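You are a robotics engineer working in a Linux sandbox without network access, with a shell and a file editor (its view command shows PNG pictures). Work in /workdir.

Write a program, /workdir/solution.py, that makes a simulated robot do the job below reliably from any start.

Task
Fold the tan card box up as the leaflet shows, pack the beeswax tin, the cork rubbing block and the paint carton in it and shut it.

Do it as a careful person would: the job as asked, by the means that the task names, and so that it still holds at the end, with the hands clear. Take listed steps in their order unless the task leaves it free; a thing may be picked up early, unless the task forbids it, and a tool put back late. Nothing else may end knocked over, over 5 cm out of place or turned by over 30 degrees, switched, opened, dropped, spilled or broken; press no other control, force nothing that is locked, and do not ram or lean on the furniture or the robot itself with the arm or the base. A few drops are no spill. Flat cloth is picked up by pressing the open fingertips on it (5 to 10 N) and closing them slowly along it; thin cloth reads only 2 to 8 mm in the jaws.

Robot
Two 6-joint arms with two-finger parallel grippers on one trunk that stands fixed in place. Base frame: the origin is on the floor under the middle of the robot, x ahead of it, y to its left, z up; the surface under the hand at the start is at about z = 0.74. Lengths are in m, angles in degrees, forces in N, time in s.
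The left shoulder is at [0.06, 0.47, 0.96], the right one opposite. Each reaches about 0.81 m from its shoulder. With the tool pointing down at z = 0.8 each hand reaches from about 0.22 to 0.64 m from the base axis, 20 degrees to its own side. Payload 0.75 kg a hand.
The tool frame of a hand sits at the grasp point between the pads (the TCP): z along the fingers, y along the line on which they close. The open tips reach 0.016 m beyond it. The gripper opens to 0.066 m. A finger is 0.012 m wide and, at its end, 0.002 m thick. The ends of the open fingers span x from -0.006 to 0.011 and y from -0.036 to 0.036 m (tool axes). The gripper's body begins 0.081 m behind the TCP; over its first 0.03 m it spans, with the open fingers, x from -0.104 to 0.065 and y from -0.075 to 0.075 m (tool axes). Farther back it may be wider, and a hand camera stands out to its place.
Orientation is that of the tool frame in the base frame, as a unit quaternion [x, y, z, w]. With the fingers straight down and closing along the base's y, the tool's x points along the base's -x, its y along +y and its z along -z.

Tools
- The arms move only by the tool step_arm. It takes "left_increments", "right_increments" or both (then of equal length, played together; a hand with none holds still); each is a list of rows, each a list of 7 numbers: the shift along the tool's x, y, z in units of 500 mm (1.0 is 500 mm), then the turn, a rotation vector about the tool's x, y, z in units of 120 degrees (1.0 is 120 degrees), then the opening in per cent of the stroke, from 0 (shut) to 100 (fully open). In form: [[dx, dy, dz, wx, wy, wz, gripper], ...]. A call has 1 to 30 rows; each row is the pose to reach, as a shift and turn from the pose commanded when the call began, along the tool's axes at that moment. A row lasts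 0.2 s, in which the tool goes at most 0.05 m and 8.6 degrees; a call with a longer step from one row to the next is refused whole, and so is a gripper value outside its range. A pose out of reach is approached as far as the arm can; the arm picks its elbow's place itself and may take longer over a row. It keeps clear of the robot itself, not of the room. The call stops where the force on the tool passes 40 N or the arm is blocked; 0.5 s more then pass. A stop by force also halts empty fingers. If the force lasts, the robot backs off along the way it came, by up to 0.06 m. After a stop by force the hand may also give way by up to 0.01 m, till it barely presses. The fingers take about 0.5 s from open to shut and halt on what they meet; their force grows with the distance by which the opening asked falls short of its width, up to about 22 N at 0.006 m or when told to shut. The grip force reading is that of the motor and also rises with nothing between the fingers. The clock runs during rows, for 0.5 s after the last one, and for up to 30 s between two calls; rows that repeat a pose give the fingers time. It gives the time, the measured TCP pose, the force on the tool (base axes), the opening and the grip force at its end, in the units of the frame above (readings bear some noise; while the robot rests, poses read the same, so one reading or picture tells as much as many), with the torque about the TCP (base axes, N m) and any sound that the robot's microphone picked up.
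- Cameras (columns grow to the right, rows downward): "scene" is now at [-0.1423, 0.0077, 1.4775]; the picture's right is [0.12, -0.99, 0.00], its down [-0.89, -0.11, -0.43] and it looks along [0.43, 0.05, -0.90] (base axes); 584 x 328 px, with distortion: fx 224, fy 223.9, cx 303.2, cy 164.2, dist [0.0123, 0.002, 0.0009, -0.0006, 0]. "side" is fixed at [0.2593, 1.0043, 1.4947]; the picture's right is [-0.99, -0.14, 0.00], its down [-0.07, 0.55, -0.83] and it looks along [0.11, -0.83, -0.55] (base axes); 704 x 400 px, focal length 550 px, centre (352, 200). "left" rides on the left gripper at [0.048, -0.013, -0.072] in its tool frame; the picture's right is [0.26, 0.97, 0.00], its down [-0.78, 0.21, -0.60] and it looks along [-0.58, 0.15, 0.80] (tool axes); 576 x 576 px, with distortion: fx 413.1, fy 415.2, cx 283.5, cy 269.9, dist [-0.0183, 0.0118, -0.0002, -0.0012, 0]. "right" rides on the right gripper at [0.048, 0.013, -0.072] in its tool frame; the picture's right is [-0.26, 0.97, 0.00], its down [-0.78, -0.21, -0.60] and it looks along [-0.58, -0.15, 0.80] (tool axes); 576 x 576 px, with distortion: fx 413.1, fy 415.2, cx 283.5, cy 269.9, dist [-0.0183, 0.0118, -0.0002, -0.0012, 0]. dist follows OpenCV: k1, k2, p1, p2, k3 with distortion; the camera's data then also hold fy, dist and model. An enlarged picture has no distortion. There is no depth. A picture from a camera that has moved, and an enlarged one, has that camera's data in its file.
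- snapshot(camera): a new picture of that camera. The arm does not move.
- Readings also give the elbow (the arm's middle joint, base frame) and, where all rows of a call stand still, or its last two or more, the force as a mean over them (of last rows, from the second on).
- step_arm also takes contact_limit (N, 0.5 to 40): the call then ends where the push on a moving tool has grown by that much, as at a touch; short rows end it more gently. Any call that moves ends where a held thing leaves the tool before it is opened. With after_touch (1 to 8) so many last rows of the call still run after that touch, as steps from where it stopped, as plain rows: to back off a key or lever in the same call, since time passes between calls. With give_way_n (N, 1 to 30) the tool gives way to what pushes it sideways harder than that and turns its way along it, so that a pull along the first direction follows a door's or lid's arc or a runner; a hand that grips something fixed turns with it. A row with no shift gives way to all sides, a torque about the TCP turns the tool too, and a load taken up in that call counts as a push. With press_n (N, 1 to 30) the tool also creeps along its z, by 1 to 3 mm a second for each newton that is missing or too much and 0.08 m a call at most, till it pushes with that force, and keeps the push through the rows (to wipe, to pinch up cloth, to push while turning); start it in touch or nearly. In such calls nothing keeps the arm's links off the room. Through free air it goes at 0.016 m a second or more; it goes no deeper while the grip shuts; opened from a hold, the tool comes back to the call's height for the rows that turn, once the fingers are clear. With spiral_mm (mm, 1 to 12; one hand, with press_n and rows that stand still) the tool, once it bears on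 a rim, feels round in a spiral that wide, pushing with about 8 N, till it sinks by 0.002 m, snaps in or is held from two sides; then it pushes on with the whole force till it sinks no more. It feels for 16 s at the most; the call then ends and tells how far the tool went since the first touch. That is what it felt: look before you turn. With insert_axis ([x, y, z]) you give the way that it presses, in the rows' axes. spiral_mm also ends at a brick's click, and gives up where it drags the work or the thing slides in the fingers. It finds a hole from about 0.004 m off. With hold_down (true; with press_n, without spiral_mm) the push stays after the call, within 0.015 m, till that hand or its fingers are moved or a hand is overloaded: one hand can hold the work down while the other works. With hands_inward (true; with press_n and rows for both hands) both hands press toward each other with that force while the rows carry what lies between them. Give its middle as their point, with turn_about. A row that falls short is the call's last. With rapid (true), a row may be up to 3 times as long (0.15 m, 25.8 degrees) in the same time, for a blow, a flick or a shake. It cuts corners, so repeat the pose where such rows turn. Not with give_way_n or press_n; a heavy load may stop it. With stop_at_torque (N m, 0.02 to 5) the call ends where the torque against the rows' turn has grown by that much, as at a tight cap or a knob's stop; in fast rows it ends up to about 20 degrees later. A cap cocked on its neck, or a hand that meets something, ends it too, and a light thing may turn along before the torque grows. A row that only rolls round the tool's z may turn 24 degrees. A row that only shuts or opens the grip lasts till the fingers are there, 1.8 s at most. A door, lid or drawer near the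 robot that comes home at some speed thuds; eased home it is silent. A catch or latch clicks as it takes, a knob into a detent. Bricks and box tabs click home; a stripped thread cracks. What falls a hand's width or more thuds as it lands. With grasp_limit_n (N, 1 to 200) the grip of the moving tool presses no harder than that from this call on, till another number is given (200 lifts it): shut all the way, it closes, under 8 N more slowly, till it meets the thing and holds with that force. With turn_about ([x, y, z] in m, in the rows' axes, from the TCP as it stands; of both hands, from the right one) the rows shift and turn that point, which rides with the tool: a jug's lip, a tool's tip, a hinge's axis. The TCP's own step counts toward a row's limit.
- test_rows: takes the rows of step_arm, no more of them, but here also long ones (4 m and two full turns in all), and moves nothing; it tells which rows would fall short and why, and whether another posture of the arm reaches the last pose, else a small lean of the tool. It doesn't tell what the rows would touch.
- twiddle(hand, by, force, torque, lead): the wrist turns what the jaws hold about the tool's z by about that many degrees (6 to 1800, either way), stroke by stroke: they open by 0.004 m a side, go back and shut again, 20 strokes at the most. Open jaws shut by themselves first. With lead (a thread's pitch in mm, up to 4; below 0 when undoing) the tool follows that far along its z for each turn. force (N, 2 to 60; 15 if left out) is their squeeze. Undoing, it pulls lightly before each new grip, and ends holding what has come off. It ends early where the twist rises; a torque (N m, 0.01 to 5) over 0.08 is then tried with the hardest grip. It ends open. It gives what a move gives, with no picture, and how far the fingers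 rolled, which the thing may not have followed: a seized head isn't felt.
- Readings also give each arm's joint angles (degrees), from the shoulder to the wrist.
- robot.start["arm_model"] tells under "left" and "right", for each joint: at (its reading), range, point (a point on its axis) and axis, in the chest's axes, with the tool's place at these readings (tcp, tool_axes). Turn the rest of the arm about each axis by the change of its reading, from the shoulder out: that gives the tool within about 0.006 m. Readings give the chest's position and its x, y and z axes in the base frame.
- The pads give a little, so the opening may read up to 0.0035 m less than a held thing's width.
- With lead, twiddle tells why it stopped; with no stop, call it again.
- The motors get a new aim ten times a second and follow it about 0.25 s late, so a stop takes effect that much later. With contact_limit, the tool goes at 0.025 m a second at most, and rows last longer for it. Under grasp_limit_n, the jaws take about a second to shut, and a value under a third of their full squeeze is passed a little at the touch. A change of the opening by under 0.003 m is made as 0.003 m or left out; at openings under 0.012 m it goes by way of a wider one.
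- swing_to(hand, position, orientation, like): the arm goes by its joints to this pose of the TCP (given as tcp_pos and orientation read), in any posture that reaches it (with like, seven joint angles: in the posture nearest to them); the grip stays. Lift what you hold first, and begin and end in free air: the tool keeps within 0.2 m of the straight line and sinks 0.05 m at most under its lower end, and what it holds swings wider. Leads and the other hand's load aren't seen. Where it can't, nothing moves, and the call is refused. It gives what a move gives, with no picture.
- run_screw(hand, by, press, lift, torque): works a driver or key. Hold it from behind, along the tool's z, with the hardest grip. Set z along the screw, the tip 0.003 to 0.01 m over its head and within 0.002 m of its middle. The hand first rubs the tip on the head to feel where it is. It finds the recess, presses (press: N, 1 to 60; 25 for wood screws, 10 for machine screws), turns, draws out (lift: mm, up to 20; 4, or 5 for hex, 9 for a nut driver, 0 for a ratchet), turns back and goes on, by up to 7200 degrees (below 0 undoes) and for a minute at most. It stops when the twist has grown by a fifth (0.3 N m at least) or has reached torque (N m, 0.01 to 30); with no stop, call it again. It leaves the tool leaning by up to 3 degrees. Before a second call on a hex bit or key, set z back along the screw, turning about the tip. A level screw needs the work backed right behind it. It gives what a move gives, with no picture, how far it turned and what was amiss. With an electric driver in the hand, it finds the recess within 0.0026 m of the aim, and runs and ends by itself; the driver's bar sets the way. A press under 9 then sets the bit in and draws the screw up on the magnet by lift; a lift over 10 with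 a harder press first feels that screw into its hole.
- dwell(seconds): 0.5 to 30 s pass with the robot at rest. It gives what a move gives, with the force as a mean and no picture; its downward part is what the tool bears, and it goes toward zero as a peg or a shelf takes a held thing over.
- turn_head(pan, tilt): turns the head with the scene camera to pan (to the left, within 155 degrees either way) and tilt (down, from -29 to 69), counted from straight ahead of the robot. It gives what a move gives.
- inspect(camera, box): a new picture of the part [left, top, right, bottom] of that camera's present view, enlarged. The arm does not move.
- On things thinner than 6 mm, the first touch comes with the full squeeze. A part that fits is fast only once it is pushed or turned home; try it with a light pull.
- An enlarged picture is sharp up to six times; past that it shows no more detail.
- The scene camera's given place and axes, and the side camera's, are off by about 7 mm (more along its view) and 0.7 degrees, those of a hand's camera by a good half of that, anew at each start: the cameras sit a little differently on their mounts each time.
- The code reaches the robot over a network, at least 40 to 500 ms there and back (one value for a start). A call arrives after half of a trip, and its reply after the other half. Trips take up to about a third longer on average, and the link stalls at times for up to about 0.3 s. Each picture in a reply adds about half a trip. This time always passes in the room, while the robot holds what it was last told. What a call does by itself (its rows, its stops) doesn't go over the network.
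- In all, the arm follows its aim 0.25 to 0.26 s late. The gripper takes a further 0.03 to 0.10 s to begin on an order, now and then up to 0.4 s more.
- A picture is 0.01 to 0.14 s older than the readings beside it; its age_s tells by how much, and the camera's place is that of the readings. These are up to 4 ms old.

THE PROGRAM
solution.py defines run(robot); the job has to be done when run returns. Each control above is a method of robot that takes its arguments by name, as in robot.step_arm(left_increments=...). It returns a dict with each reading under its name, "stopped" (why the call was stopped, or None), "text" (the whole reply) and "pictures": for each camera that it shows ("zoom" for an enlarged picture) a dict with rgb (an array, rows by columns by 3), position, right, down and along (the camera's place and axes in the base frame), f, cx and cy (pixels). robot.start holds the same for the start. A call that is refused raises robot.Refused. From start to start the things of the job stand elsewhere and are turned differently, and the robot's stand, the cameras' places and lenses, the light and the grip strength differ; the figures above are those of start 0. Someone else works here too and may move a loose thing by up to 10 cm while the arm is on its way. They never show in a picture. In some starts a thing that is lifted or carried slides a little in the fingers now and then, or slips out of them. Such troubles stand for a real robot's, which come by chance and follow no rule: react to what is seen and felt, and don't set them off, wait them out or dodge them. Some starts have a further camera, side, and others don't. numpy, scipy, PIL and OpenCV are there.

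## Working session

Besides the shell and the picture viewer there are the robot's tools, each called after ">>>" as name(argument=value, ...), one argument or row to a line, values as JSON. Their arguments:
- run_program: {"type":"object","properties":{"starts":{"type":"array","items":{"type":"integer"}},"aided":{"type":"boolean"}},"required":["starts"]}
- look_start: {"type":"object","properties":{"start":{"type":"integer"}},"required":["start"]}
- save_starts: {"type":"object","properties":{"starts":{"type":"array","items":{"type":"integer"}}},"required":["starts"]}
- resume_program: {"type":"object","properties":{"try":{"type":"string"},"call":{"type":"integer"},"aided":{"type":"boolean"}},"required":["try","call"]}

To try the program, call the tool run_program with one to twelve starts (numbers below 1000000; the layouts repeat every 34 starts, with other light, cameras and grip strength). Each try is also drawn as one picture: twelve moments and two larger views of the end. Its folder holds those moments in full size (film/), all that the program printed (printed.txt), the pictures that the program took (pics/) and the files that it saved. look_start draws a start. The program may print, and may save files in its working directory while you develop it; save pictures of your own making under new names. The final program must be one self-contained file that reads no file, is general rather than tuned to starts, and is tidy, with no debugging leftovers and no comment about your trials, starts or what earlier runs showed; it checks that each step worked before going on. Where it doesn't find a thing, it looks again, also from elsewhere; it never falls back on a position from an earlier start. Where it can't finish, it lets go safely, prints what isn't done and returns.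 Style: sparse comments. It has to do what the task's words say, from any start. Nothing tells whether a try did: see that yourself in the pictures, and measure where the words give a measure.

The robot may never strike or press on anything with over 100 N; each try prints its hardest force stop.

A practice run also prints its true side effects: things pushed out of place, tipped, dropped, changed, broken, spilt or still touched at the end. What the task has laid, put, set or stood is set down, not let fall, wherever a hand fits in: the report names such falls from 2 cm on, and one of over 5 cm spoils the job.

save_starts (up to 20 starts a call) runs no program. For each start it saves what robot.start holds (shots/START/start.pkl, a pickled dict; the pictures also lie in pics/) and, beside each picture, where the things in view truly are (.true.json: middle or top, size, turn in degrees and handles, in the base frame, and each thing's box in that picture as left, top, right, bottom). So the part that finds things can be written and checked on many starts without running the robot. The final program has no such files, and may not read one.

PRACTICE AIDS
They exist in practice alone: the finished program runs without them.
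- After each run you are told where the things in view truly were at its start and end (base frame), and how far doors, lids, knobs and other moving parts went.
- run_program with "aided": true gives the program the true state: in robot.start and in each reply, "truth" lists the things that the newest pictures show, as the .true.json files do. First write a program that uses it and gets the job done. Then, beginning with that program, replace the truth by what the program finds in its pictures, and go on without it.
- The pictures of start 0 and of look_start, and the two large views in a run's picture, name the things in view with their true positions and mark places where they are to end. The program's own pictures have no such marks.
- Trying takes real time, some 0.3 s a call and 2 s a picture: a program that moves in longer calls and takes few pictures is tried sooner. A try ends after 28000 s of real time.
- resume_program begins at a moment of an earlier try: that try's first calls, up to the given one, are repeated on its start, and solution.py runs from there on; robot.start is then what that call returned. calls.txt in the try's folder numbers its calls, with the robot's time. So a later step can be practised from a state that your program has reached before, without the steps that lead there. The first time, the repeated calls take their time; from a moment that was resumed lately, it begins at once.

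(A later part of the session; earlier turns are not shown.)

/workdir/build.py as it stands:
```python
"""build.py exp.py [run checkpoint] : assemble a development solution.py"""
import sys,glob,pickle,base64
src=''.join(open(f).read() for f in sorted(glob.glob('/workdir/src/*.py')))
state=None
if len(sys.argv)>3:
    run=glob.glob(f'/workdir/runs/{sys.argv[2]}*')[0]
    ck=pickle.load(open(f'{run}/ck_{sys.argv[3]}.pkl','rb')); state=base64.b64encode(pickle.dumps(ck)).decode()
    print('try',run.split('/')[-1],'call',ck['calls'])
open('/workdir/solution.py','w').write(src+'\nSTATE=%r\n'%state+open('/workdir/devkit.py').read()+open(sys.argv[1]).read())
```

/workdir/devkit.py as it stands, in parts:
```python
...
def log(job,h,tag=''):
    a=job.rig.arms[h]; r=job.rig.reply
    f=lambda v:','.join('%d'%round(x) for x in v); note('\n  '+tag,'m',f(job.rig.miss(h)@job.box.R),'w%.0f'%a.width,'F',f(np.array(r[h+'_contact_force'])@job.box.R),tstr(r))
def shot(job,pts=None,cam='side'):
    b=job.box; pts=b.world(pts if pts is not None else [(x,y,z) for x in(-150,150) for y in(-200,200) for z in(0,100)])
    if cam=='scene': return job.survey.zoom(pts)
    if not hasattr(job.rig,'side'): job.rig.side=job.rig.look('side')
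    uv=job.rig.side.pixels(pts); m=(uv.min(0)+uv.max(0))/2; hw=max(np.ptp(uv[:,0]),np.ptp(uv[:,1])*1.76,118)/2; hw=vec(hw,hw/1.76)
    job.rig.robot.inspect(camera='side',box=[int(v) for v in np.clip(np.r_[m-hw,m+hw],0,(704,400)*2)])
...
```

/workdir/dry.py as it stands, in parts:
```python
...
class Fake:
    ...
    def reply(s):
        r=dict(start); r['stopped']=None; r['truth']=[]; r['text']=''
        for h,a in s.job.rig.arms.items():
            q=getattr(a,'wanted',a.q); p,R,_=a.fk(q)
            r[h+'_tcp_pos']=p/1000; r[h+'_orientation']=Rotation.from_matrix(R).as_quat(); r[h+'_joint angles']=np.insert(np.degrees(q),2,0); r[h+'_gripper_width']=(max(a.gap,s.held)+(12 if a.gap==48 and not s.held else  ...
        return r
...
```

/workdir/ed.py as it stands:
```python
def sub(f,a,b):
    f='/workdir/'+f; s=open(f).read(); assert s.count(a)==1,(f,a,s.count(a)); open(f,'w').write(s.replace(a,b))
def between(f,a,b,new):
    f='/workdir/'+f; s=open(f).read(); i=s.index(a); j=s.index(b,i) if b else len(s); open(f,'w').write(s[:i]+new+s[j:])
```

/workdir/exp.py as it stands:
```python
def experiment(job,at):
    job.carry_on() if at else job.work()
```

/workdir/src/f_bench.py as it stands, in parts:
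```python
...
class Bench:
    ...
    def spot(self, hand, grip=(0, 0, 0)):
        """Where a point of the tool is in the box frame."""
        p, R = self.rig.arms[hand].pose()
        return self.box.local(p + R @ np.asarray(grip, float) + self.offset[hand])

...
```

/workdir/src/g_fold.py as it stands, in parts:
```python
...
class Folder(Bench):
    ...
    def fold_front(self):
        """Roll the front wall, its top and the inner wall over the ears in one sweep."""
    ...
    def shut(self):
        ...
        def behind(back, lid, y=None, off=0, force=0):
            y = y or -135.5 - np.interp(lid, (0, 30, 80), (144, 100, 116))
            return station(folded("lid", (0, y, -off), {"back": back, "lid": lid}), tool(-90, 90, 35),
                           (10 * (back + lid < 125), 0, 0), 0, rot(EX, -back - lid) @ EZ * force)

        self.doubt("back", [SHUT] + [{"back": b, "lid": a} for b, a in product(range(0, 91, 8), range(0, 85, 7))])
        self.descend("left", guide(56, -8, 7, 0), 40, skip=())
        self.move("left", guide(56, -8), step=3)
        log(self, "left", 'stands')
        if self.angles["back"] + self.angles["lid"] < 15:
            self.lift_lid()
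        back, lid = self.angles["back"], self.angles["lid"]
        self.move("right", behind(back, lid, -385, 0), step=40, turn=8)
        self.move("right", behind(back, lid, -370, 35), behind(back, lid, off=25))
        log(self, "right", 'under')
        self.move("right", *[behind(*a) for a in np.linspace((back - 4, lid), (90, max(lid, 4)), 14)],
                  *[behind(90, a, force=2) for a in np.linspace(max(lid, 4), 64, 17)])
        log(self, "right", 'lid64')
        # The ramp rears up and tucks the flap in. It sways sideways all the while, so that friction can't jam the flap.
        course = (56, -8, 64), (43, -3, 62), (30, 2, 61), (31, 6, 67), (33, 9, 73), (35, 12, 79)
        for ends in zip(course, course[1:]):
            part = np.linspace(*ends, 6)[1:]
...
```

```bash
cd /workdir && cat > e1.py <<'E'
from ed import *
sub('src/g_fold.py',"behind(back, lid, -370, 35), behind(back, lid, off=25))","behind(back, lid, -370, 45), behind(back, lid, off=45))")
E
python3 e1.py; cat > x1.py <<'E'
def chunked(job,hand,n,pts=None,cam='side'):
    mv=job.move
    def m(h,*st,**o):
        if h!=hand or len(st)<=n+2: return mv(h,*st,**o)
        for k in range(0,len(st),n):
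            mv(h,*st[k:k+n],**o); shot(job,pts,cam); job.rig.reply['truth']=job.rig.robot.last.get('truth'); log(job,h,str(job.spot(h).round()))
    job.move=m
def experiment(job,at):
    chunked(job,'left',3,[(x,y,z) for x in(-100,100) for y in(60,130) for z in(0,100)])
    job.lock_front=lambda:None
    print(job.offset,job.angles)
    job.fold_front()
E
python3 build.py x1.py 064_start0 383
```

```text
try 064_start0 call 383
```

>>> resume_program(
  try="064_start0",
  call=383,
  aided=true,
)

```text
start 0: the program ran to its end; ended at 836 s after 34 calls; force stops 0; side effects: kit is still touched; kit inner is still touched; picture: runs/067_start0/film.png
truly, at the start (base frame, m): tan card box middle [0.313, -0.031, 0.741], turned -178.0 degrees; beeswax tin middle [0.497, 0.124, 0.75], turned 24.0 degrees; tan card box inside top [0.313, -0.032, 0.743], turned -178.0 degrees; cork rubbing block middle [0.568, -0.062, 0.75], turned -152.0 degrees; paint carton middle [0.464, 0.262, 0.75], turned -45.0 degrees; tan card box back wall middle [0.317, -0.142, 0.741], turned to -0.0 degrees (shut 90.0, open 0.0); tan card box left back ear middle [0.433, -0.137, 0.741], turned to 0.0 degrees (shut 90.0, open 0.0); tan card box lid middle [0.321, -0.248, 0.741], turned to 0.0 degrees (shut 90.0, open 0.0); tan card box left side middle [0.429, -0.026, 0.741], turned to 0.0 degrees (shut 90.0, open 0.0); tan card box right back ear middle [0.201, -0.146, 0.741], turned to 0.0 degrees (shut 90.0, open 0.0); tan card box left lid wing middle [0.427, -0.247, 0.741], turned to 0.0 degrees (shut 90.0, open 0.0); tan card box right side middle [0.197, -0.035, 0.741], turned to 0.0 degrees (shut 90.0, open 0.0); tan card box right lid wing middle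 [0.215, -0.255, 0.741], turned to 0.0 degrees (shut 90.0, open 0.0); tan card box front wall middle [0.308, 0.08, 0.741], turned to -0.0 degrees (shut 90.0, open 0.0); tan card box left front ear middle [0.424, 0.086, 0.741], turned to -0.0 degrees (shut 90.0, open 0.0); tan card box lid flap middle [0.325, -0.349, 0.741], turned to 0.0 degrees (shut 90.0, open 0.0)
truly, at the end (base frame, m): tan card box middle [0.378, 0.041, 0.741], turned 178.0 degrees; beeswax tin middle [0.576, 0.187, 0.75], turned 33.0 degrees; tan card box inside top [0.378, 0.039, 0.743], turned 178.0 degrees; cork rubbing block middle [0.589, -0.057, 0.75], turned -155.0 degrees; paint carton middle [0.479, 0.291, 0.75], turned -41.0 degrees; tan card box inner wall middle [0.381, 0.113, 0.774], turned to 117.7 degrees (shut 90.0, open 0.0); tan card box front wall middle [0.381, 0.127, 0.766], turned to 89.6 degrees (shut 90.0, open 0.0); tan card box wall top middle [0.381, 0.125, 0.793], turned to 38.4 degrees (shut 90.0, open 0.0); tan card box left front ear middle [0.445, 0.122, 0.768], turned to 89.6 degrees (shut 90.0, open 0.0); tan card box back wall middle [0.373, -0.07, 0.741], turned to 0.1 degrees (shut 90.0, open 0.0); tan card box right front ear middle [0.317, 0.127, 0.768], turned to 89.6 degrees (shut 90.0, open 0.0); tan card box left side middle [0.471, 0.037, 0.766], turned to 86.8 degrees (shut 90.0, open 0.0); tan card box right side middle [0.285, 0.044, 0.766], turned to 86.8 degrees (shut 90.0, open 0.0); tan card box right back ear middle [0.28, -0.066, 0.766], turned to -0.5 degrees (shut 90.0, open 0.0); tan card box left back ear middle [0.469, -0.074, 0.766], turned to -5.8 degrees (shut 90.0, open 0.0); tan card box lid middle [0.369, -0.176, 0.742], turned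 to -0.1 degrees (shut 90.0, open 0.0)
truly, parts that move: tan card box back wall turns from 90 (shut) to 0 (open) degrees: -0 at the start, -0 to 0.2 on the way, 0.1 at the end; tan card box left back ear turns from 90 (shut) to 0 (open) degrees: 0 at the start, -18 to 0.3 on the way, -5.8 at the end; tan card box lid turns from 90 (shut) to 0 (open) degrees: 0 at the start, -0.2 to 0 on the way, -0.1 at the end; tan card box left side turns from 90 (shut) to 0 (open) degrees: 0 at the start, 0 to 142.6 on the way, 86.8 at the end; tan card box right back ear turns from 90 (shut) to 0 (open) degrees: 0 at the start, -5.6 to 0.3 on the way, -0.5 at the end; tan card box left lid wing turns from 90 (shut) to 0 (open) degrees: 0 at the start, 0 to 0.1 on the way, 0 at the end; tan card box right side turns from 90 (shut) to 0 (open) degrees: 0 at the start, 0 to 137.3 on the way, 86.8 at the end; tan card box right lid wing turns from 90 (shut) to 0 (open) degrees: 0 at the start, 0 to 0.1 on the way, 0.1 at the end
{'left': array([ 2.3, -2.3,  0.7]), 'right': array([0., 0., 0.])} {'front': 0, 'top': 0, 'inner': 12, 'back': 0, 'lid': 0, 'flap': 0, 'far side': 88, 'far front ear': 99, 'far back ear': -13, 'far wing': 0, 'near side': 83, 'near front ear': 87, 'near back ear': -13, 'near wing': 0}

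  [  3. 177.  25.] m -2,-1,-2 w0 F 6,1,-8 box=379,38,-3 LS=85 RS=82 LFE=86 RFE=86 LBE=-6 FW=8 WT=9 IW=17 
  [  4. 150.  64.] m -1,-1,-1 w0 F -2,4,0 FW=31 WT=14 IW=22 
  [  4. 125.  77.] m -1,-1,3 w35 F -2,4,-3 FW=62 WT=11 IW=18 
  [ 4. 97. 69.] m -1,-1,0 w60 F -5,6,4 RS=81 LFE=90 RFE=91 FW=90 WT=9 IW=17 
  front m -1,-1,0 w60 F -5,6,4  
  [ 4. 80. 59.] m -1,-1,0 w60 F -7,8,6 LS=84 LFE=102 RFE=97 FW=91 WT=26 IW=28 
  [ 5. 71. 44.] m 0,2,0 w54 F -7,9,9 LFE=104 RFE=99 FW=92 WT=44 IW=41 
  [ 7. 69. 31.] m 2,2,1 w49 F -6,5,5 RS=84 LFE=94 RFE=94 FW=91 WT=42 IW=75 
  [ 7. 69. 26.] m 2,0,4 w40 F -6,5,8 box=379,39,-3 LFE=91 RFE=91 FW=90 WT=41 IW=92 (slipped off) 
  [ 3. 74. 17.] m -2,0,-1 w32 F -8,3,-1 box=378,41,-2 LS=86 RS=86 LFE=90 RFE=90 FW=89 WT=40 IW=110 (slipped off) 
  [ 4. 78. 18.] m -1,3,1 w28 F -7,6,3 LS=87 RS=87 FW=90 WT=38 IW=118 
  inner m -1,3,1 w28 F -7,6,3  
DONE
clock 835 real 79 cpu 2
```

```bash
cd /workdir && ls && wc -l src/*.py devkit.py exp.py x1.py build.py && cat build.py exp.py x1.py && cat p.sh q.sh
```

```text
006_start1.fit
006_start4.fit
build.py
dev.py
devkit.py
dry.py
dryall.sh
e1.py
ed.py
exp.py
geo.py
kin.py
kin_c.py
last.sh
lib.py
lib0.py
m.png
m1.png
m7.png
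mont.py
old
p.sh
pics
q.sh
rect.py
rect_raw.png
runs
shots
solution.py
src
start0
sysid.py
sysid2.py
sysid3.py
sysid4.py
t1.py
t10.py
t11.py
t12.py
t13.py
t14.py
t15.py
t16.py
t17.py
t18.py
t19.py
t2.py
t20.py
t21.py
t22.py
t23.py
t24.py
t3.py
t4.py
t5.py
t6.py
t7.py
t8.py
t9.py
tab.py
vis0.py
vm.py
x1.py
   82 src/a_base.py
  124 src/b_arm.py
  113 src/c_box.py
  169 src/c_vision.py
  142 src/d_rig.py
  150 src/e_survey.py
  218 src/f_bench.py
  250 src/g_fold.py
  288 src/h_pack.py
  110 src/i_run.py
  105 devkit.py
    2 exp.py
   12 x1.py
    9 build.py
 1774 total
"""build.py exp.py [run checkpoint] : assemble a development solution.py"""
import sys,glob,pickle,base64
src=''.join(open(f).read() for f in sorted(glob.glob('/workdir/src/*.py')))
state=None
if len(sys.argv)>3:
    run=glob.glob(f'/workdir/runs/{sys.argv[2]}*')[0]
    ck=pickle.load(open(f'{run}/ck_{sys.argv[3]}.pkl','rb')); state=base64.b64encode(pickle.dumps(ck)).decode()
    print('try',run.split('/')[-1],'call',ck['calls'])
open('/workdir/solution.py','w').write(src+'\nSTATE=%r\n'%state+open('/workdir/devkit.py').read()+open(sys.argv[1]).read())
def experiment(job,at):
    job.carry_on() if at else job.work()
def chunked(job,hand,n,pts=None,cam='side'):
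    mv=job.move
    def m(h,*st,**o):
        if h!=hand or len(st)<=n+2: return mv(h,*st,**o)
        for k in range(0,len(st),n):
            mv(h,*st[k:k+n],**o); shot(job,pts,cam); job.rig.reply['truth']=job.rig.robot.last.get('truth'); log(job,h,str(job.spot(h).round()))
    job.move=m
def experiment(job,at):
    chunked(job,'left',3,[(x,y,z) for x in(-100,100) for y in(60,130) for z in(0,100)])
    job.lock_front=lambda:None
    print(job.offset,job.angles)
    job.fold_front()
#!/bin/bash
# print the log of the newest run (or the one given)
d=$(ls -d /workdir/runs/${1:-0}* | tail -1); echo $d; grep -v '^$' $d/printed.txt | cut -c1-${2:-190}
#!/bin/bash
# compact log
d=$(ls -d /workdir/runs/${1:-0}* | tail -1); echo $d
grep -v '^$' $d/printed.txt | tr '\n' '~' | sed 's/~ */ /g;s/>> /\n/g' | sed -E 's/ F -?[0-9]+,-?[0-9]+,-?[0-9]+//g;s/land w[^;]*; //;s/shut w([0-9.]+) [^;]*;//;s/ the / /g;s/  +/ /g;s/-{20,}//;s/(pain|cork|bees) \([^)]*\) 0\.9[0-9] e\[[^]]*\] //g;s/box=[-0-9,]+ //g;s/paint carton/PC/g;s/cork rubbing block/CB/g;s/beeswax tin/BT/g' | cut -c1-${2:-260}
```

```bash
cd /workdir && cat src/g_fold.py
```

```text
# For the panels that are raised off the table: the hand, the point of the edge that it takes,
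# the bearing of its camera, and how far the panel is bent so that it springs back to its place.
LIFTS = {
    "near side": ("left", (-140.3, 66), 90, 146), "far side": ("left", (140.3, 66), 90, 146),
    "inner": ("left", (0, 188.7), 0, None),
    "near wing": ("right", (-127.7, -250), -90, 150), "far wing": ("right", (127.7, -250), -90, 150),
    "flap": ("right", (0, -337.5), 0, 129)}
LOCKED = {"front": 89, "top": 86, "inner": 94}
SHUT = {"back": 88, "lid": 91, "flap": 88}


def sprung(bend):
    """The angle to which a crease springs back after it was held at this one."""
    return 0.63 * (bend - 7.5)


class Folder(Bench):
    def __init__(self, robot):
        super().__init__(robot)
        self.bends = {}

    def bend_for(self, name, usual):
        """How far to bend a crease: farther than last time, if that proved too little."""
        short = sprung(usual) - self.angles[name]
        more = np.clip(short / 0.63, 0, 10) if short < 25 else 0
        self.bends[name] = min(self.bends[name] + more, usual + 15) if name in self.bends else usual
        return self.bends[name]

    def pry(self, panel, press=23, shove=5, squeeze=9, skid=6):
        """One fingertip stands beside the crease while the other drags the panel's edge up."""
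        (hand, edge, look, _), out = LIFTS[panel], CREASES[panel][1]
        arm, upright, angle = self.rig.arms[hand], tool(-abs(look)), 44 if panel == "inner" else 40
        edge, half = vec(*edge, 0), vec(0, np.sign(upright[:, 1] @ out) / 2, 0)
        outer, inner, down = 5 * EX + STROKE * half, 5 * EX - STROKE * half, -press * EZ

        def leaned(by):
            return rot(np.cross(out, EZ), by) @ upright

        def lifted(a, wider, lift=0, force=None):
            span = folded(panel, edge, {panel: a}) - edge + chord - CARD * EZ
            gap, lean = np.linalg.norm(span), np.degrees(np.arctan2(span[2], span @ out))
            point = foot + lift * EZ - out * (skid if lift else min(a / 20, 1) * skid)
            return station(point, leaned(lean), 5 * EX - gap * half, min(gap + wider, STROKE), force)

        self.doubt(panel, range(0, 34, 2))
        spot, self.offset[hand][2] = edge + 3 * out, 0
        self.descend(hand, station(spot + 7 * EZ, leaned(-4.5), outer, STROKE), 68, skip=())
        self.move(hand, station(spot - 2 * EZ, leaned(-4.5), outer, force=-5 * EZ), step=3)
        if self.spot(hand, outer)[2] > 10:
            raise Failed("something lies beside the %s" % panel)
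        self.offset[hand][2] = -self.spot(hand, outer)[2]
        tips(self, hand, 'land', out)
        self.move(hand, station(spot - STROKE * out + 2 * EZ, leaned(-2.6), inner, force=down))
        self.move(hand, *[(None, None, 48, down)] * 6, grasp_limit_n=squeeze)
        tips(self, hand, 'shut', out)
        foot, chord = self.spot(hand, 5 * EX - arm.width * half) * (1, 1, 0) + 2 * EZ, arm.width * out
        self.move(hand, *[lifted(a, -12, 0, down - shove * out) for a in np.r_[2:10:3, 12:angle + 1:4]])
        log(self, hand, 'up from %.0f ff%.0f' % (chord @ out, arm.grip))
        if arm.grip > 2:
            self.wait(6)
            self.angles[panel] = 19
        self.move(hand, lifted(angle, 0, 1), lifted(angle, 0, 5), lifted(0.75 * angle, 8, 8),
                  lifted(0.5 * angle, 8, 13), grasp_limit_n=200)
        tip = self.spot(hand)
        self.move(hand, (tip + 10 * out + 15 * EZ,), (tip + 20 * out + 50 * EZ, leaned(5)))

    def swept(self, name, angle, force=0, off=0):
        """The outer finger's pad under a panel's edge, later its tip on the panel's face."""
        (hand, edge, look, _), out = LIFTS[name], CREASES[name][1]
        edge, axis = vec(*edge, -off), np.cross(out, EZ)
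        lean = np.interp(angle, (25, 60), (4, 16)) if out[0] < 0 else 16
        if angle < 84 - lean:
            corner = folded(name, edge, {name: angle})
            point = corner - min(12, max(corner[2] - 1, 0)) * (rot(axis, -lean - 6) @ EZ) + off * out
        else:
            point = folded(name, edge - 12 * out, {name: angle})
        R = rot(axis, -lean) @ tool(look, -look, 15 * (look != 0))
        push = rot(axis, angle) @ (EZ - out * (angle < 45)) * force
        return station(point, R, (5 * (look == 0), np.sign(R[:, 1] @ out) * STROKE / 2, 0), STROKE, push)

    def raise_panel(self, name):
        (hand, _, _, usual), (parent, out, _) = LIFTS[name], CREASES[name]
        start, over = self.angles[name], self.bend_for(name, usual)
        self.doubt(name, range(0, 112, 2))
        self.hold(other(hand), -3 * out, y=-162 if parent == "lid" else None)
        self.recheck()
        self.descend(hand, self.swept(name, start, off=4 + start / 20), 45)
        self.move(hand, *[self.swept(name, a, 4) for a in np.r_[start:over:9, over]])
        self.rig.insist(hand, self.box.R @ rot(np.cross(out, EZ), over) @ EZ, 4)
        self.wait(12)
        log(self, hand, 'held')
        self.angles[name] = sprung(over)
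        for ear in carried_by(name)[1:]:
            self.angles[ear] = self.angles[ear] or -13
        self.move(hand, *[self.swept(name, a, off=3) for a in np.linspace(over - 10, 0.5 * over - 3, 8)])
        self.rise(hand, 40)

    def square_side(self, name):
        start = min(self.angles[name], 80) - 4
        self.doubt(name, range(60, 105, 1))
        self.hold("right")
        self.recheck()
        self.descend("left", self.swept(name, start, off=6), 45)
        self.move("left", *[self.swept(name, a, 1) for a in np.linspace(start, self.bend_for(name, 146) - 51, 6)])
        log(self, "left", 'pushed')
        self.move("left", *[self.swept(name, a, off=3) for a in (85, 75)])
        self.rise("left", 45)

    def fold_ear(self, name):
        """Push low on the ear, so that it folds and its side does not."""
        side, out, distance = CREASES[name]
        s, way = CREASES[side][1][0], out[1]
        hand, over = "left" if way > 0 else "right", self.bend_for(name, 147)
        upright, slope = tool(90 * way, -90 * way, 18), self.angles[side]

        def pushed(a, off=0, lift=0):
            point = folded(name, (106 * s, way * (distance + 44), -off), {side: slope, name: a})
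            lean = np.interp(a, (60, 130), (min(95 - slope, 16) if s > 0 else 7, -22))
            point[2] = 14 + lift + max(0, -lean) * 0.2
            gap = np.interp(a, (90, 125), (40, 12))
            return station(point, rot(EY, s * lean) @ upright, (10, -s * way * gap / 2, 0), gap)

        self.doubt(side, range(60, 105, 1))
        self.doubt(name, range(-15, 112, 3))
        self.hold(other(hand))
        self.recheck()
        start = min(self.angles[name], 60) - 3
        self.descend(hand, pushed(start, 10), 64, skip=(name,), pause=0.75)
        self.move(hand, *[pushed(a) for a in np.linspace(start, over, 15)])
        self.wait(10)
        log(self, hand, 'held')
        self.angles[name] = sprung(over)
        self.move(hand, *[pushed(a, 3) for a in np.linspace(over - 10, 75, 6)], pushed(75, 3, 55))

    def fold_front(self):
        """Roll the front wall, its top and the inner wall over the ears in one sweep."""
        def rolled(front, top, inner, off=0, force=0):
            angles, way = {"front": front, "top": top, "inner": inner}, front + top + inner
            lean = np.interp(way, (70, 130, 180, 220, 245), (42, 35, 30, 10, -8))
            if way < 115 - lean:
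                corner = folded("inner", (0, 188.7, -off), angles)
                point = corner - min(12, max(corner[2] - 2, 0)) * (rot(EX, 25 - lean) @ EZ) + off * EY
            else:
                point = folded("inner", (0, np.interp(way, (150, 220), (176.7, 181)), -off), angles)
            gap = np.interp(way, (60, 110, 150), (0, 60, 60))
            if way > 150:
                gap = min(gap, (np.interp(way, (180, 220), (92, 89)) - point[1]) / np.cos(np.radians(lean)))
            push = rot(EX, way) @ (EZ - EY * (way < 50)) * force
            tip = 5 * EX - (gap / 2 + np.interp(way, (150, 200), (1.5, 0))) * EY
            return station(point, rot(EX, -lean) @ tool(0), tip, gap, push)

        start = vec(*[self.angles[name] for name in LOCKED])
        self.doubt("front", [LOCKED] + [dict(zip(LOCKED, a)) for a in product(range(0, 71, 10), *[range(0, 70, 17)] * 2)])
        self.hold("right", -3 * EY)
        self.recheck()
        self.descend("left", rolled(*start, 5), 40, 10 * EY)
        upright = np.maximum(start, (88, 14, 16))
        self.move("left", *[rolled(*a, force=2.5) for a in np.linspace(start, upright, 12)])
        log(self, "left", 'front')
        over = np.maximum(start, (90, 97, 24))
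        self.move("left", *[rolled(*a, force=4) for a in np.linspace(upright + (2, 6, 2), over, 10)],
                  *[rolled(*a, force=3) for a in np.linspace(over + (0, 0, 6), (90, 97, 58), 6)])
        log(self, "left", 'inner')
        self.angles.update(LOCKED)
        self.lock_front()

    def lock_front(self):
        """Pinch the inner wall against the front wall, low down, and draw its tabs into the slots."""
        R = rot(EX, 8) @ tool(0)
        self.move("left", station((0, 74, 12), R, gap=31, force=-3 * EZ))
        for gap in (20, 14):
            self.move("left", *[station((0, 88.5 - gap / 2, 13), R, gap=gap, force=2 * EY)] * 3)
        self.move("left", *[station((0, 83.5, 13), R, gap=0)] * 3)
        log(self, "left", 'shut g%.0f' % self.rig.arms["left"].grip)
        self.move("left", *[station((0, 83.5, 13 - d), R, force=-3 * d * EZ) for d in (1, 2, 3, 4, 5, 6, 6)],
                  grasp_limit_n=11)
        tip = self.spot("left")
        self.move("left", (tip,), (tip,), (tip, None, 30), (tip,), grasp_limit_n=200)
        log(self, "left", 'open')
        self.rise("left", 80)

    def seat_front(self):
        R = tool(90, -90, 8)
        self.descend("left", (vec(0, 83, 60), R, 50, None), 30)
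        self.move("left", *[(vec(0, 83, 51.5), R, None, -f * EZ) for f in (5, 12, 20, 27, 27)], step=4)
        log(self, "left", 'pressed')
        self.angles.update({name: 89 for name in CREASES if "side" in name or "front ear" in name})
        self.rise("left", 50)

    def lift_lid(self):
        """Raise the lid by its flap, so that it stays clear of the table."""
        flap = self.angles["flap"]

        def pinched(back, gap, off=0):
            point = folded("flap", (0, -317 - off, CARD / 2), {"back": back, "lid": min(back, 3), "flap": flap})
            return station(point, rot(EX, 90 - 0.8 * back - flap) @ tool(0), gap=gap)

        self.descend("right", pinched(0, 32), 40, -10 * EY)
        self.move("right", *[pinched(0, 0)] * 5, grasp_limit_n=8)
        self.move("right", *[pinched(a, 0) for a in np.r_[2:55:4]])
        log(self, "right", 'lifted')
        if self.rig.arms["right"].width < 1.2:
            raise Failed("the flap isn't in the fingers")
        self.wait(3)
        self.move("right", *[pinched(a, 0) for a in np.linspace(50, 28, 7)])
        self.move("right", *[pinched(28, 30)] * 3, pinched(28, 30, 40), grasp_limit_n=200)
        self.angles.update(back=24, lid=0)
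        log(self, "right", 'let go')

    def shut(self):
        """The right hand swings the lid. The left one stands on the front wall, as a ramp for the flap."""
        def guide(lean, sway, lift=-1, force=13):
            return station((0, 83, 52 + lift), rot(EY, sway) @ rot(EX, -lean) @ tool(0), (5, 6, 0), 12, -force * EZ)

        def behind(back, lid, y=None, off=0, force=0):
            y = y or -135.5 - np.interp(lid, (0, 30, 80), (144, 100, 116))
            return station(folded("lid", (0, y, -off), {"back": back, "lid": lid}), tool(-90, 90, 35),
                           (10 * (back + lid < 125), 0, 0), 0, rot(EX, -back - lid) @ EZ * force)

        self.doubt("back", [SHUT] + [{"back": b, "lid": a} for b, a in product(range(0, 91, 8), range(0, 85, 7))])
        self.descend("left", guide(56, -8, 7, 0), 40, skip=())
        self.move("left", guide(56, -8), step=3)
        log(self, "left", 'stands')
        if self.angles["back"] + self.angles["lid"] < 15:
            self.lift_lid()
        back, lid = self.angles["back"], self.angles["lid"]
        self.move("right", behind(back, lid, -385, 0), step=40, turn=8)
        self.move("right", behind(back, lid, -370, 45), behind(back, lid, off=45))
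        log(self, "right", 'under')
        self.move("right", *[behind(*a) for a in np.linspace((back - 4, lid), (90, max(lid, 4)), 14)],
                  *[behind(90, a, force=2) for a in np.linspace(max(lid, 4), 64, 17)])
        log(self, "right", 'lid64')
        # The ramp rears up and tucks the flap in. It sways sideways all the while, so that friction can't jam the flap.
        course = (56, -8, 64), (43, -3, 62), (30, 2, 61), (31, 6, 67), (33, 9, 73), (35, 12, 79)
        for ends in zip(course, course[1:]):
            part = np.linspace(*ends, 6)[1:]
            self.move_together({"left": [guide(lean, sway) for lean, sway, _ in part],
                                "right": [behind(90, a, force=4) for a in part[:, 2]]})
            log(self, "right", 'lid%d' % part[-1, 2])
            if self.rig.miss("right")[2] > 9:
                raise Failed("the lid sticks")
        tip = self.spot("left")
        self.move("left", (tip + 3 * EZ,), (tip + vec(0, 20, 12),), (tip + vec(0, 60, 60),))
        self.move("right", *[behind(90, a, force=6) for a in (82, 85, 88, 91)])
        log(self, "right", 'down')
        self.wait(10)
        self.angles.update(SHUT)
        self.rise("right", 60)
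```

```bash
cd /workdir && cat src/a_base.py src/b_arm.py src/c_box.py
```

```text
import re
from itertools import islice, product

import cv2
import numpy as np
from scipy.ndimage import map_coordinates
from scipy.optimize import least_squares
from scipy.spatial.transform import Rotation

# Lengths are in mm. The box frame lies on the table under the middle of the
# box's floor: Y points to the front wall, X to the side away from the robot.
TABLE = 740.0
DECK = 186, 838  # front and top of the robot's own body, with a margin
CARD = 3.0
TIP = 16.0
STROKE = 66.0
HANDS = ("left", "right")
SIDE = {"left": 1, "right": -1}
EX, EY, EZ = np.eye(3)


class Failed(Exception):
    pass


class Stopped(Failed):
    pass


def vec(*a):
    return np.array(a, float)


def unit(v):
    return np.asarray(v, float) / np.linalg.norm(v)


def expm(w):
    return cv2.Rodrigues(np.asarray(w, float))[0]


def logm(R):
    return Rotation.from_matrix(R).as_rotvec()


def rot(axis, deg):
    return expm(unit(axis) * np.radians(deg))


def frame(z, y):
    z = unit(z)
    y = unit(y - z * (z @ y))
    return np.column_stack([np.cross(y, z), y, z])


def polar(r, deg):
    return r * np.cos(np.radians(deg)), r * np.sin(np.radians(deg))


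class Place:
    """A pose on the table."""

    def __init__(self, x, y, yaw):
        self.x, self.y, self.yaw = x, y, yaw
        self.o, self.R = vec(x, y, TABLE), rot(EZ, yaw)

    def world(self, p):
        return np.asarray(p, float) @ self.R.T + self.o

    def edges(self, edges):
        return self.world(edges[0]), edges[1] @ self.R.T, edges[2] @ self.R.T

    def local(self, p):
        return (np.asarray(p, float) - self.o) @ self.R

    def moved(self, x, y, yaw):
        return Place(self.x + x, self.y + y, self.yaw + yaw)

    def apart(self, other):
        """About how far the box's parts lie from where they would at the other place."""
        return np.linalg.norm(self.o - other.o) + 2.5 * abs(self.yaw - other.yaw)


def hull(gap):
    """Points on the hand's outside, in the tool's axes from the fingertips."""
    fingers = [(x, s * (gap / 2 + 2 + 0.47 * h), -h) for s in (1, -1) for h in range(0, 80, 10)
               for x in (-0.4 * h, 10 + 0.25 * h)]
    rail = [(x, y, -90) for x in (-25, 25) for y in np.linspace(-77, 77, 9)]
    cameras = [(x, y, z) for x, z in ((65, -85), (45, -85), (-90, -108), (-117, -108), (-117, -153))
               for y in (-33, -11, 11, 33)]
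    return np.array(fingers + rail + cameras)


class Arm:
    """Kinematics of one arm, with its joint offsets and friction."""

    USED = [0, 1, 3, 4, 5, 6]
    STRAIGHT = np.radians(11)
    FRICTION = vec(0.16, 1.13, 0.42, 0.12, 0.2, 0.11)
    SAG = vec(0, -0.5, 0.04, 0, -0.1, 0)
    WEIGHT = vec(21, 15)
    STIFFNESS = vec(150, 240, 300, 60, 80, 10) * 1000

    def __init__(self, name, start):
        m = start["arm_model"][name]
        chest = vec(*start["chest position"]) * 1000
        self.name = name
        self.at = np.radians(m["at"])[self.USED]
        self.range = np.radians(m["range"])[self.USED]
        self.range[2, 0] = self.STRAIGHT
        self.points = np.array(m["point"])[self.USED] * 1000 + chest
        self.axes = np.array([unit(m["axis"][i]) for i in self.USED])
        self.tcp = vec(*m["tcp"]) * 1000 + chest
        self.tool = Rotation.from_matrix(np.array(m["tool_axes"]).T).as_matrix()
        self.calib = np.zeros(15)
        self.bias = np.zeros(6)
        self.way = np.zeros(6)
        self.read(start)
        self.home = self.q
        self.aim = self.reading
        self.goal = self.pose()
        self.gap = min(self.width, STROKE)

    def fk(self, q):
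        R, t, axes, points = np.eye(3), np.zeros(3), [], []
        for a, c, d in zip(self.axes, self.points, q - self.at):
            axes.append(R @ a)
            points.append(R @ c + t)
            Q = expm(a * d)
            t, R = t + R @ (c - Q @ c), R @ Q
        p, axes = R @ self.tcp + t, np.array(axes)
        return p, R @ self.tool, np.vstack([np.cross(axes, p - points).T, axes.T])

    def true_fk(self, q, calib=None, lever=None):
        c = self.calib if calib is None else calib
        lever = self.fk(q)[2][2] if lever is None else lever
        d = c[:6].copy()
        d[[1, 2, 4]] += c[6:9] * (lever[[1, 2, 4]] + (500, 290, 0)) / 1000
        p, R, J = self.fk(q + d)
        return p + TIP * R[:, 2], R, J

    def ik(self, tip, R, q):
        """Joint readings at which the fingertips truly lie at this pose, and the miss."""
        w = vec(1, 1, 1, 200, 200, 200)
        for _ in range(40):
            p, Q, J = self.true_fk(q)
            e = np.r_[tip - TIP * R[:, 2] - p + TIP * Q[:, 2], logm(R @ Q.T)] * w
            if np.abs(e).max() < 0.03:
                break
            J = J * w[:, None]
            step = np.linalg.solve(J.T @ J + 30 * np.eye(6), J.T @ e)
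            q = q + step * min(1, 0.3 / np.abs(step).max())
            q = np.clip(q, self.range[:, 0] + 0.04, self.range[:, 1] - 0.04)
        return q, np.linalg.norm(e)

    def span(self, point):
        return np.linalg.norm((point - self.points[0])[:2])

    def bearing(self, point):
        x, y, _ = point - self.points[0]
        return np.degrees(np.arctan2(y, x))

    def reaches(self, tip, R):
        x, _, z = (tip + hull(STROKE) @ R.T).T
        if self.span(tip - 200 * R[:, 2]) > 588 or np.any((x < DECK[0]) & (z < DECK[1])):
            return False
        return self.ik(tip, R, self.q)[1] < 1

    def read(self, reply):
        pos = vec(*reply[self.name + "_tcp_pos"]) * 1000
        R = Rotation.from_quat(reply[self.name + "_orientation"]).as_matrix()
        q = np.radians(reply[self.name + "_joint angles"])[self.USED]
        p, Q, J = self.fk(q)
        w = vec(20, 20, 20, 1600, 1600, 1600)
        e = np.r_[pos - p, logm(R @ Q.T)] * w
        A = np.vstack([J * w[:, None], np.eye(6) * 2000])
        self.q = q + np.linalg.lstsq(A, np.r_[e, np.zeros(6)], rcond=None)[0]
        self.reading = pos, R
        self.width = reply[self.name + "_gripper_width"] * 1000
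        self.grip = reply[self.name + "_finger_force"]

    def pose(self):
        return self.true_fk(self.q)[:2]

    def lag(self, J, force=None):
        """By how much the joints stay behind their aims. Their friction grows with the load they bear."""
        torque = np.zeros(6) if force is None else J[:3].T @ force
        reach = -0.0027 * (J[2, 1] + 480) * np.eye(6)[1]
        borne = np.ones(6)
        borne[1:3] = np.clip(np.abs(1 + torque[1:3] / (self.WEIGHT * J[2, 1:3])), 0.2, 1.5)
        friction = self.way * borne * (self.FRICTION + reach)
        return np.radians(friction + self.SAG - reach) + self.bias + torque / self.STIFFNESS

    def aims(self, path):
        """Poses to command, so that the arm follows the path in spite of its friction."""
        q, out = self.q, []
        for tip, R, gap, force in path:
            nxt, miss = self.ik(tip, R, q)
            if miss > (12 if tip[2] < TABLE + 90 else 60):
                raise Failed("the %s hand can't reach %s" % (self.name, tip.round()))
            self.way = np.clip(self.way + (nxt - q) / np.radians(0.15), -1, 1)
            q, J = nxt, self.fk(nxt)[2]
            out.append((*self.fk(q + self.lag(J, force))[:2], gap))
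        self.wanted = q
        return out



def mirrored(half):
    return half + [(-x, y) for x, y in half[::-1]]


# Each panel's parent, the way it points on the flat blank, and how far out its crease lies.
CREASES = {
    "front": ("floor", EY, 86.6), "top": ("front", EY, 135.5), "inner": ("top", EY, 142.4),
    "back": ("floor", -EY, 86.6), "lid": ("back", -EY, 135.5), "flap": ("lid", -EY, 298.5)}
PANELS = {
    "floor": mirrored([(91.5, -86.6), (91.5, 86.6)]),
    "front": mirrored([(93, 86.6), (93, 135.5)]),
    "top": mirrored([(88.7, 135.5), (88.4, 142.4)]),
    "inner": mirrored([(88.4, 142.4), (86, 188.7), (68, 188.7), (66, 191.7), (35, 191.7), (33, 188.7)]),
    "back": mirrored([(93, -135.5), (93, -86.6)]),
    "lid": mirrored([(87.3, -298), (87.3, -135.5)]),
    "flap": mirrored([(70.5, -337.5), (82, -298)])}
for _name, _s in (("far", 1), ("near", -1)):
    for _part, _crease, _outline in (
            ("side", ("floor", _s * EX, 91.5), [(91.5, -83.3), (140.3, -83.3), (140.3, 83.3), (91.5, 83.3)]),
            ("front ear", (_name + " side", EY, 83.3),
             [(95, 83.3), (138.3, 83.3), (138.3, 123), (128.7, 142.7), (95, 142.7)]),
            ("back ear", (_name + " side", -EY, 83.3),
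             [(95, -139), (128.3, -139), (138.3, -119.3), (138.3, -83.3), (95, -83.3)]),
            ("wing", ("lid", _s * EX, 87), [(87, -290), (127.7, -274.3), (127.7, -185.3), (117, -166),
                                            (110, -156), (103, -148), (95, -142.6), (87, -141.7)])):
        CREASES[_name + " " + _part] = _crease
        PANELS[_name + " " + _part] = [(_s * x, y) for x, y in _outline][::_s]
SLOTS = [[(s * 32.7, 82), (s * 69, 82), (s * 69, 77.3), (s * 32.7, 77.3)][::s] for s in (1, -1)]


def folded(panel, points, angles):
    """Where points of the flat blank lie once the creases have these angles."""
    p = np.asarray(points, float)
    while panel in CREASES:
        parent, out, distance = CREASES[panel]
        crease = out * distance + EZ * CARD / 2
        p = (p - crease) @ rot(np.cross(out, EZ), angles.get(panel, 0)).T + crease
        panel = parent
    return p


def rim(outline, z, step=4):
    """Points along a counterclockwise outline, and its direction there."""
    points, ways = [], []
    for a, b in zip(outline, outline[1:] + outline[:1]):
        a, d = vec(*a, z), vec(*b, z) - (*a, z)
        n = int(np.linalg.norm(d) / step)
        points += [a + d * (k + 0.5) / n for k in range(n)]
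        ways += [unit(d)] * n
    return np.array(points), np.array(ways)


def covers(panel, points, margin=0.0):
    outline = np.float32(PANELS[panel])
    return np.array([cv2.pointPolygonTest(outline, (float(x), float(y)), True) > margin for x, y, _ in points])


def blank_edges():
    """Points, directions and outward normals of the flat blank's cut edges."""
    P, T = map(np.vstack, zip(*(rim(outline, CARD) for outline in [*PANELS.values(), *SLOTS])))
    N = np.cross(T, EZ)
    free = ~np.any([covers(panel, P + 3.5 * N, -0.5) for panel in PANELS], 0)
    free |= (np.abs(P[:, 1] - 79.6) < 3) & (np.abs(P[:, 0]) < 80)
    return np.array([P[free], T[free], N[free]])


def folded_rim(panel, angles, z):
    P, T = rim(PANELS[panel], z)
    moved = folded(panel, P, angles)
    return moved, folded(panel, P + T, angles) - moved


def slabs(angles, panels=PANELS):
    return [folded(panel, [(x, y, z) for x, y in PANELS[panel] for z in (0, CARD)], angles) for panel in panels]


def hidden_by_card(eye, points, angles):
    """Which points of the box frame can't be seen from there for the box's own panels."""
    hidden = np.zeros(len(points), bool)
    for panel in PANELS:
        origin, *ends = folded(panel, np.vstack([0 * EZ, np.eye(3)]) + EZ * CARD / 2, angles)
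        e, p = (eye - origin) @ (ends - origin).T, (points - origin) @ (ends - origin).T
        through = np.flatnonzero((p[:, 2] * e[2] < 0) & (np.abs(p[:, 2]) > CARD))
        if len(through):
            p = p[through]
            hidden[through] |= covers(panel, p + (e - p) * p[:, 2:] / (p[:, 2:] - e[2]), -1.5)
    return hidden


def carried_by(name):
    """A panel and all that hang on it."""
    return [name] + [p for child, (parent, _, _) in CREASES.items() if parent == name for p in carried_by(child)]


class Item:
    """A thing to pack. Its hues are given as shares of the card's, its slot in the box frame."""

    HEIGHT = 20

    def __init__(self, name, length, width, hues, slot, rough=False):
        self.name, self.width, self.hues, self.slot, self.rough = name, width, hues, slot, rough
        self.round = length == width
        if self.round:
            self.outline = np.array([(*polar(width / 2, a), 0) for a in range(0, 360, 20)])
        else:
            corners = mirrored([(length / 2, -width / 2), (length / 2, width / 2)])
            self.outline = np.vstack([rim(corners, 0, 10)[0], np.c_[corners, np.zeros(4)]])
        self.solid = np.vstack([self.outline, self.outline + self.HEIGHT * EZ])
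        self.top = (0.92 if self.round else 1) * self.outline + self.HEIGHT * EZ
        self.place = None
        self.stowed = False
```

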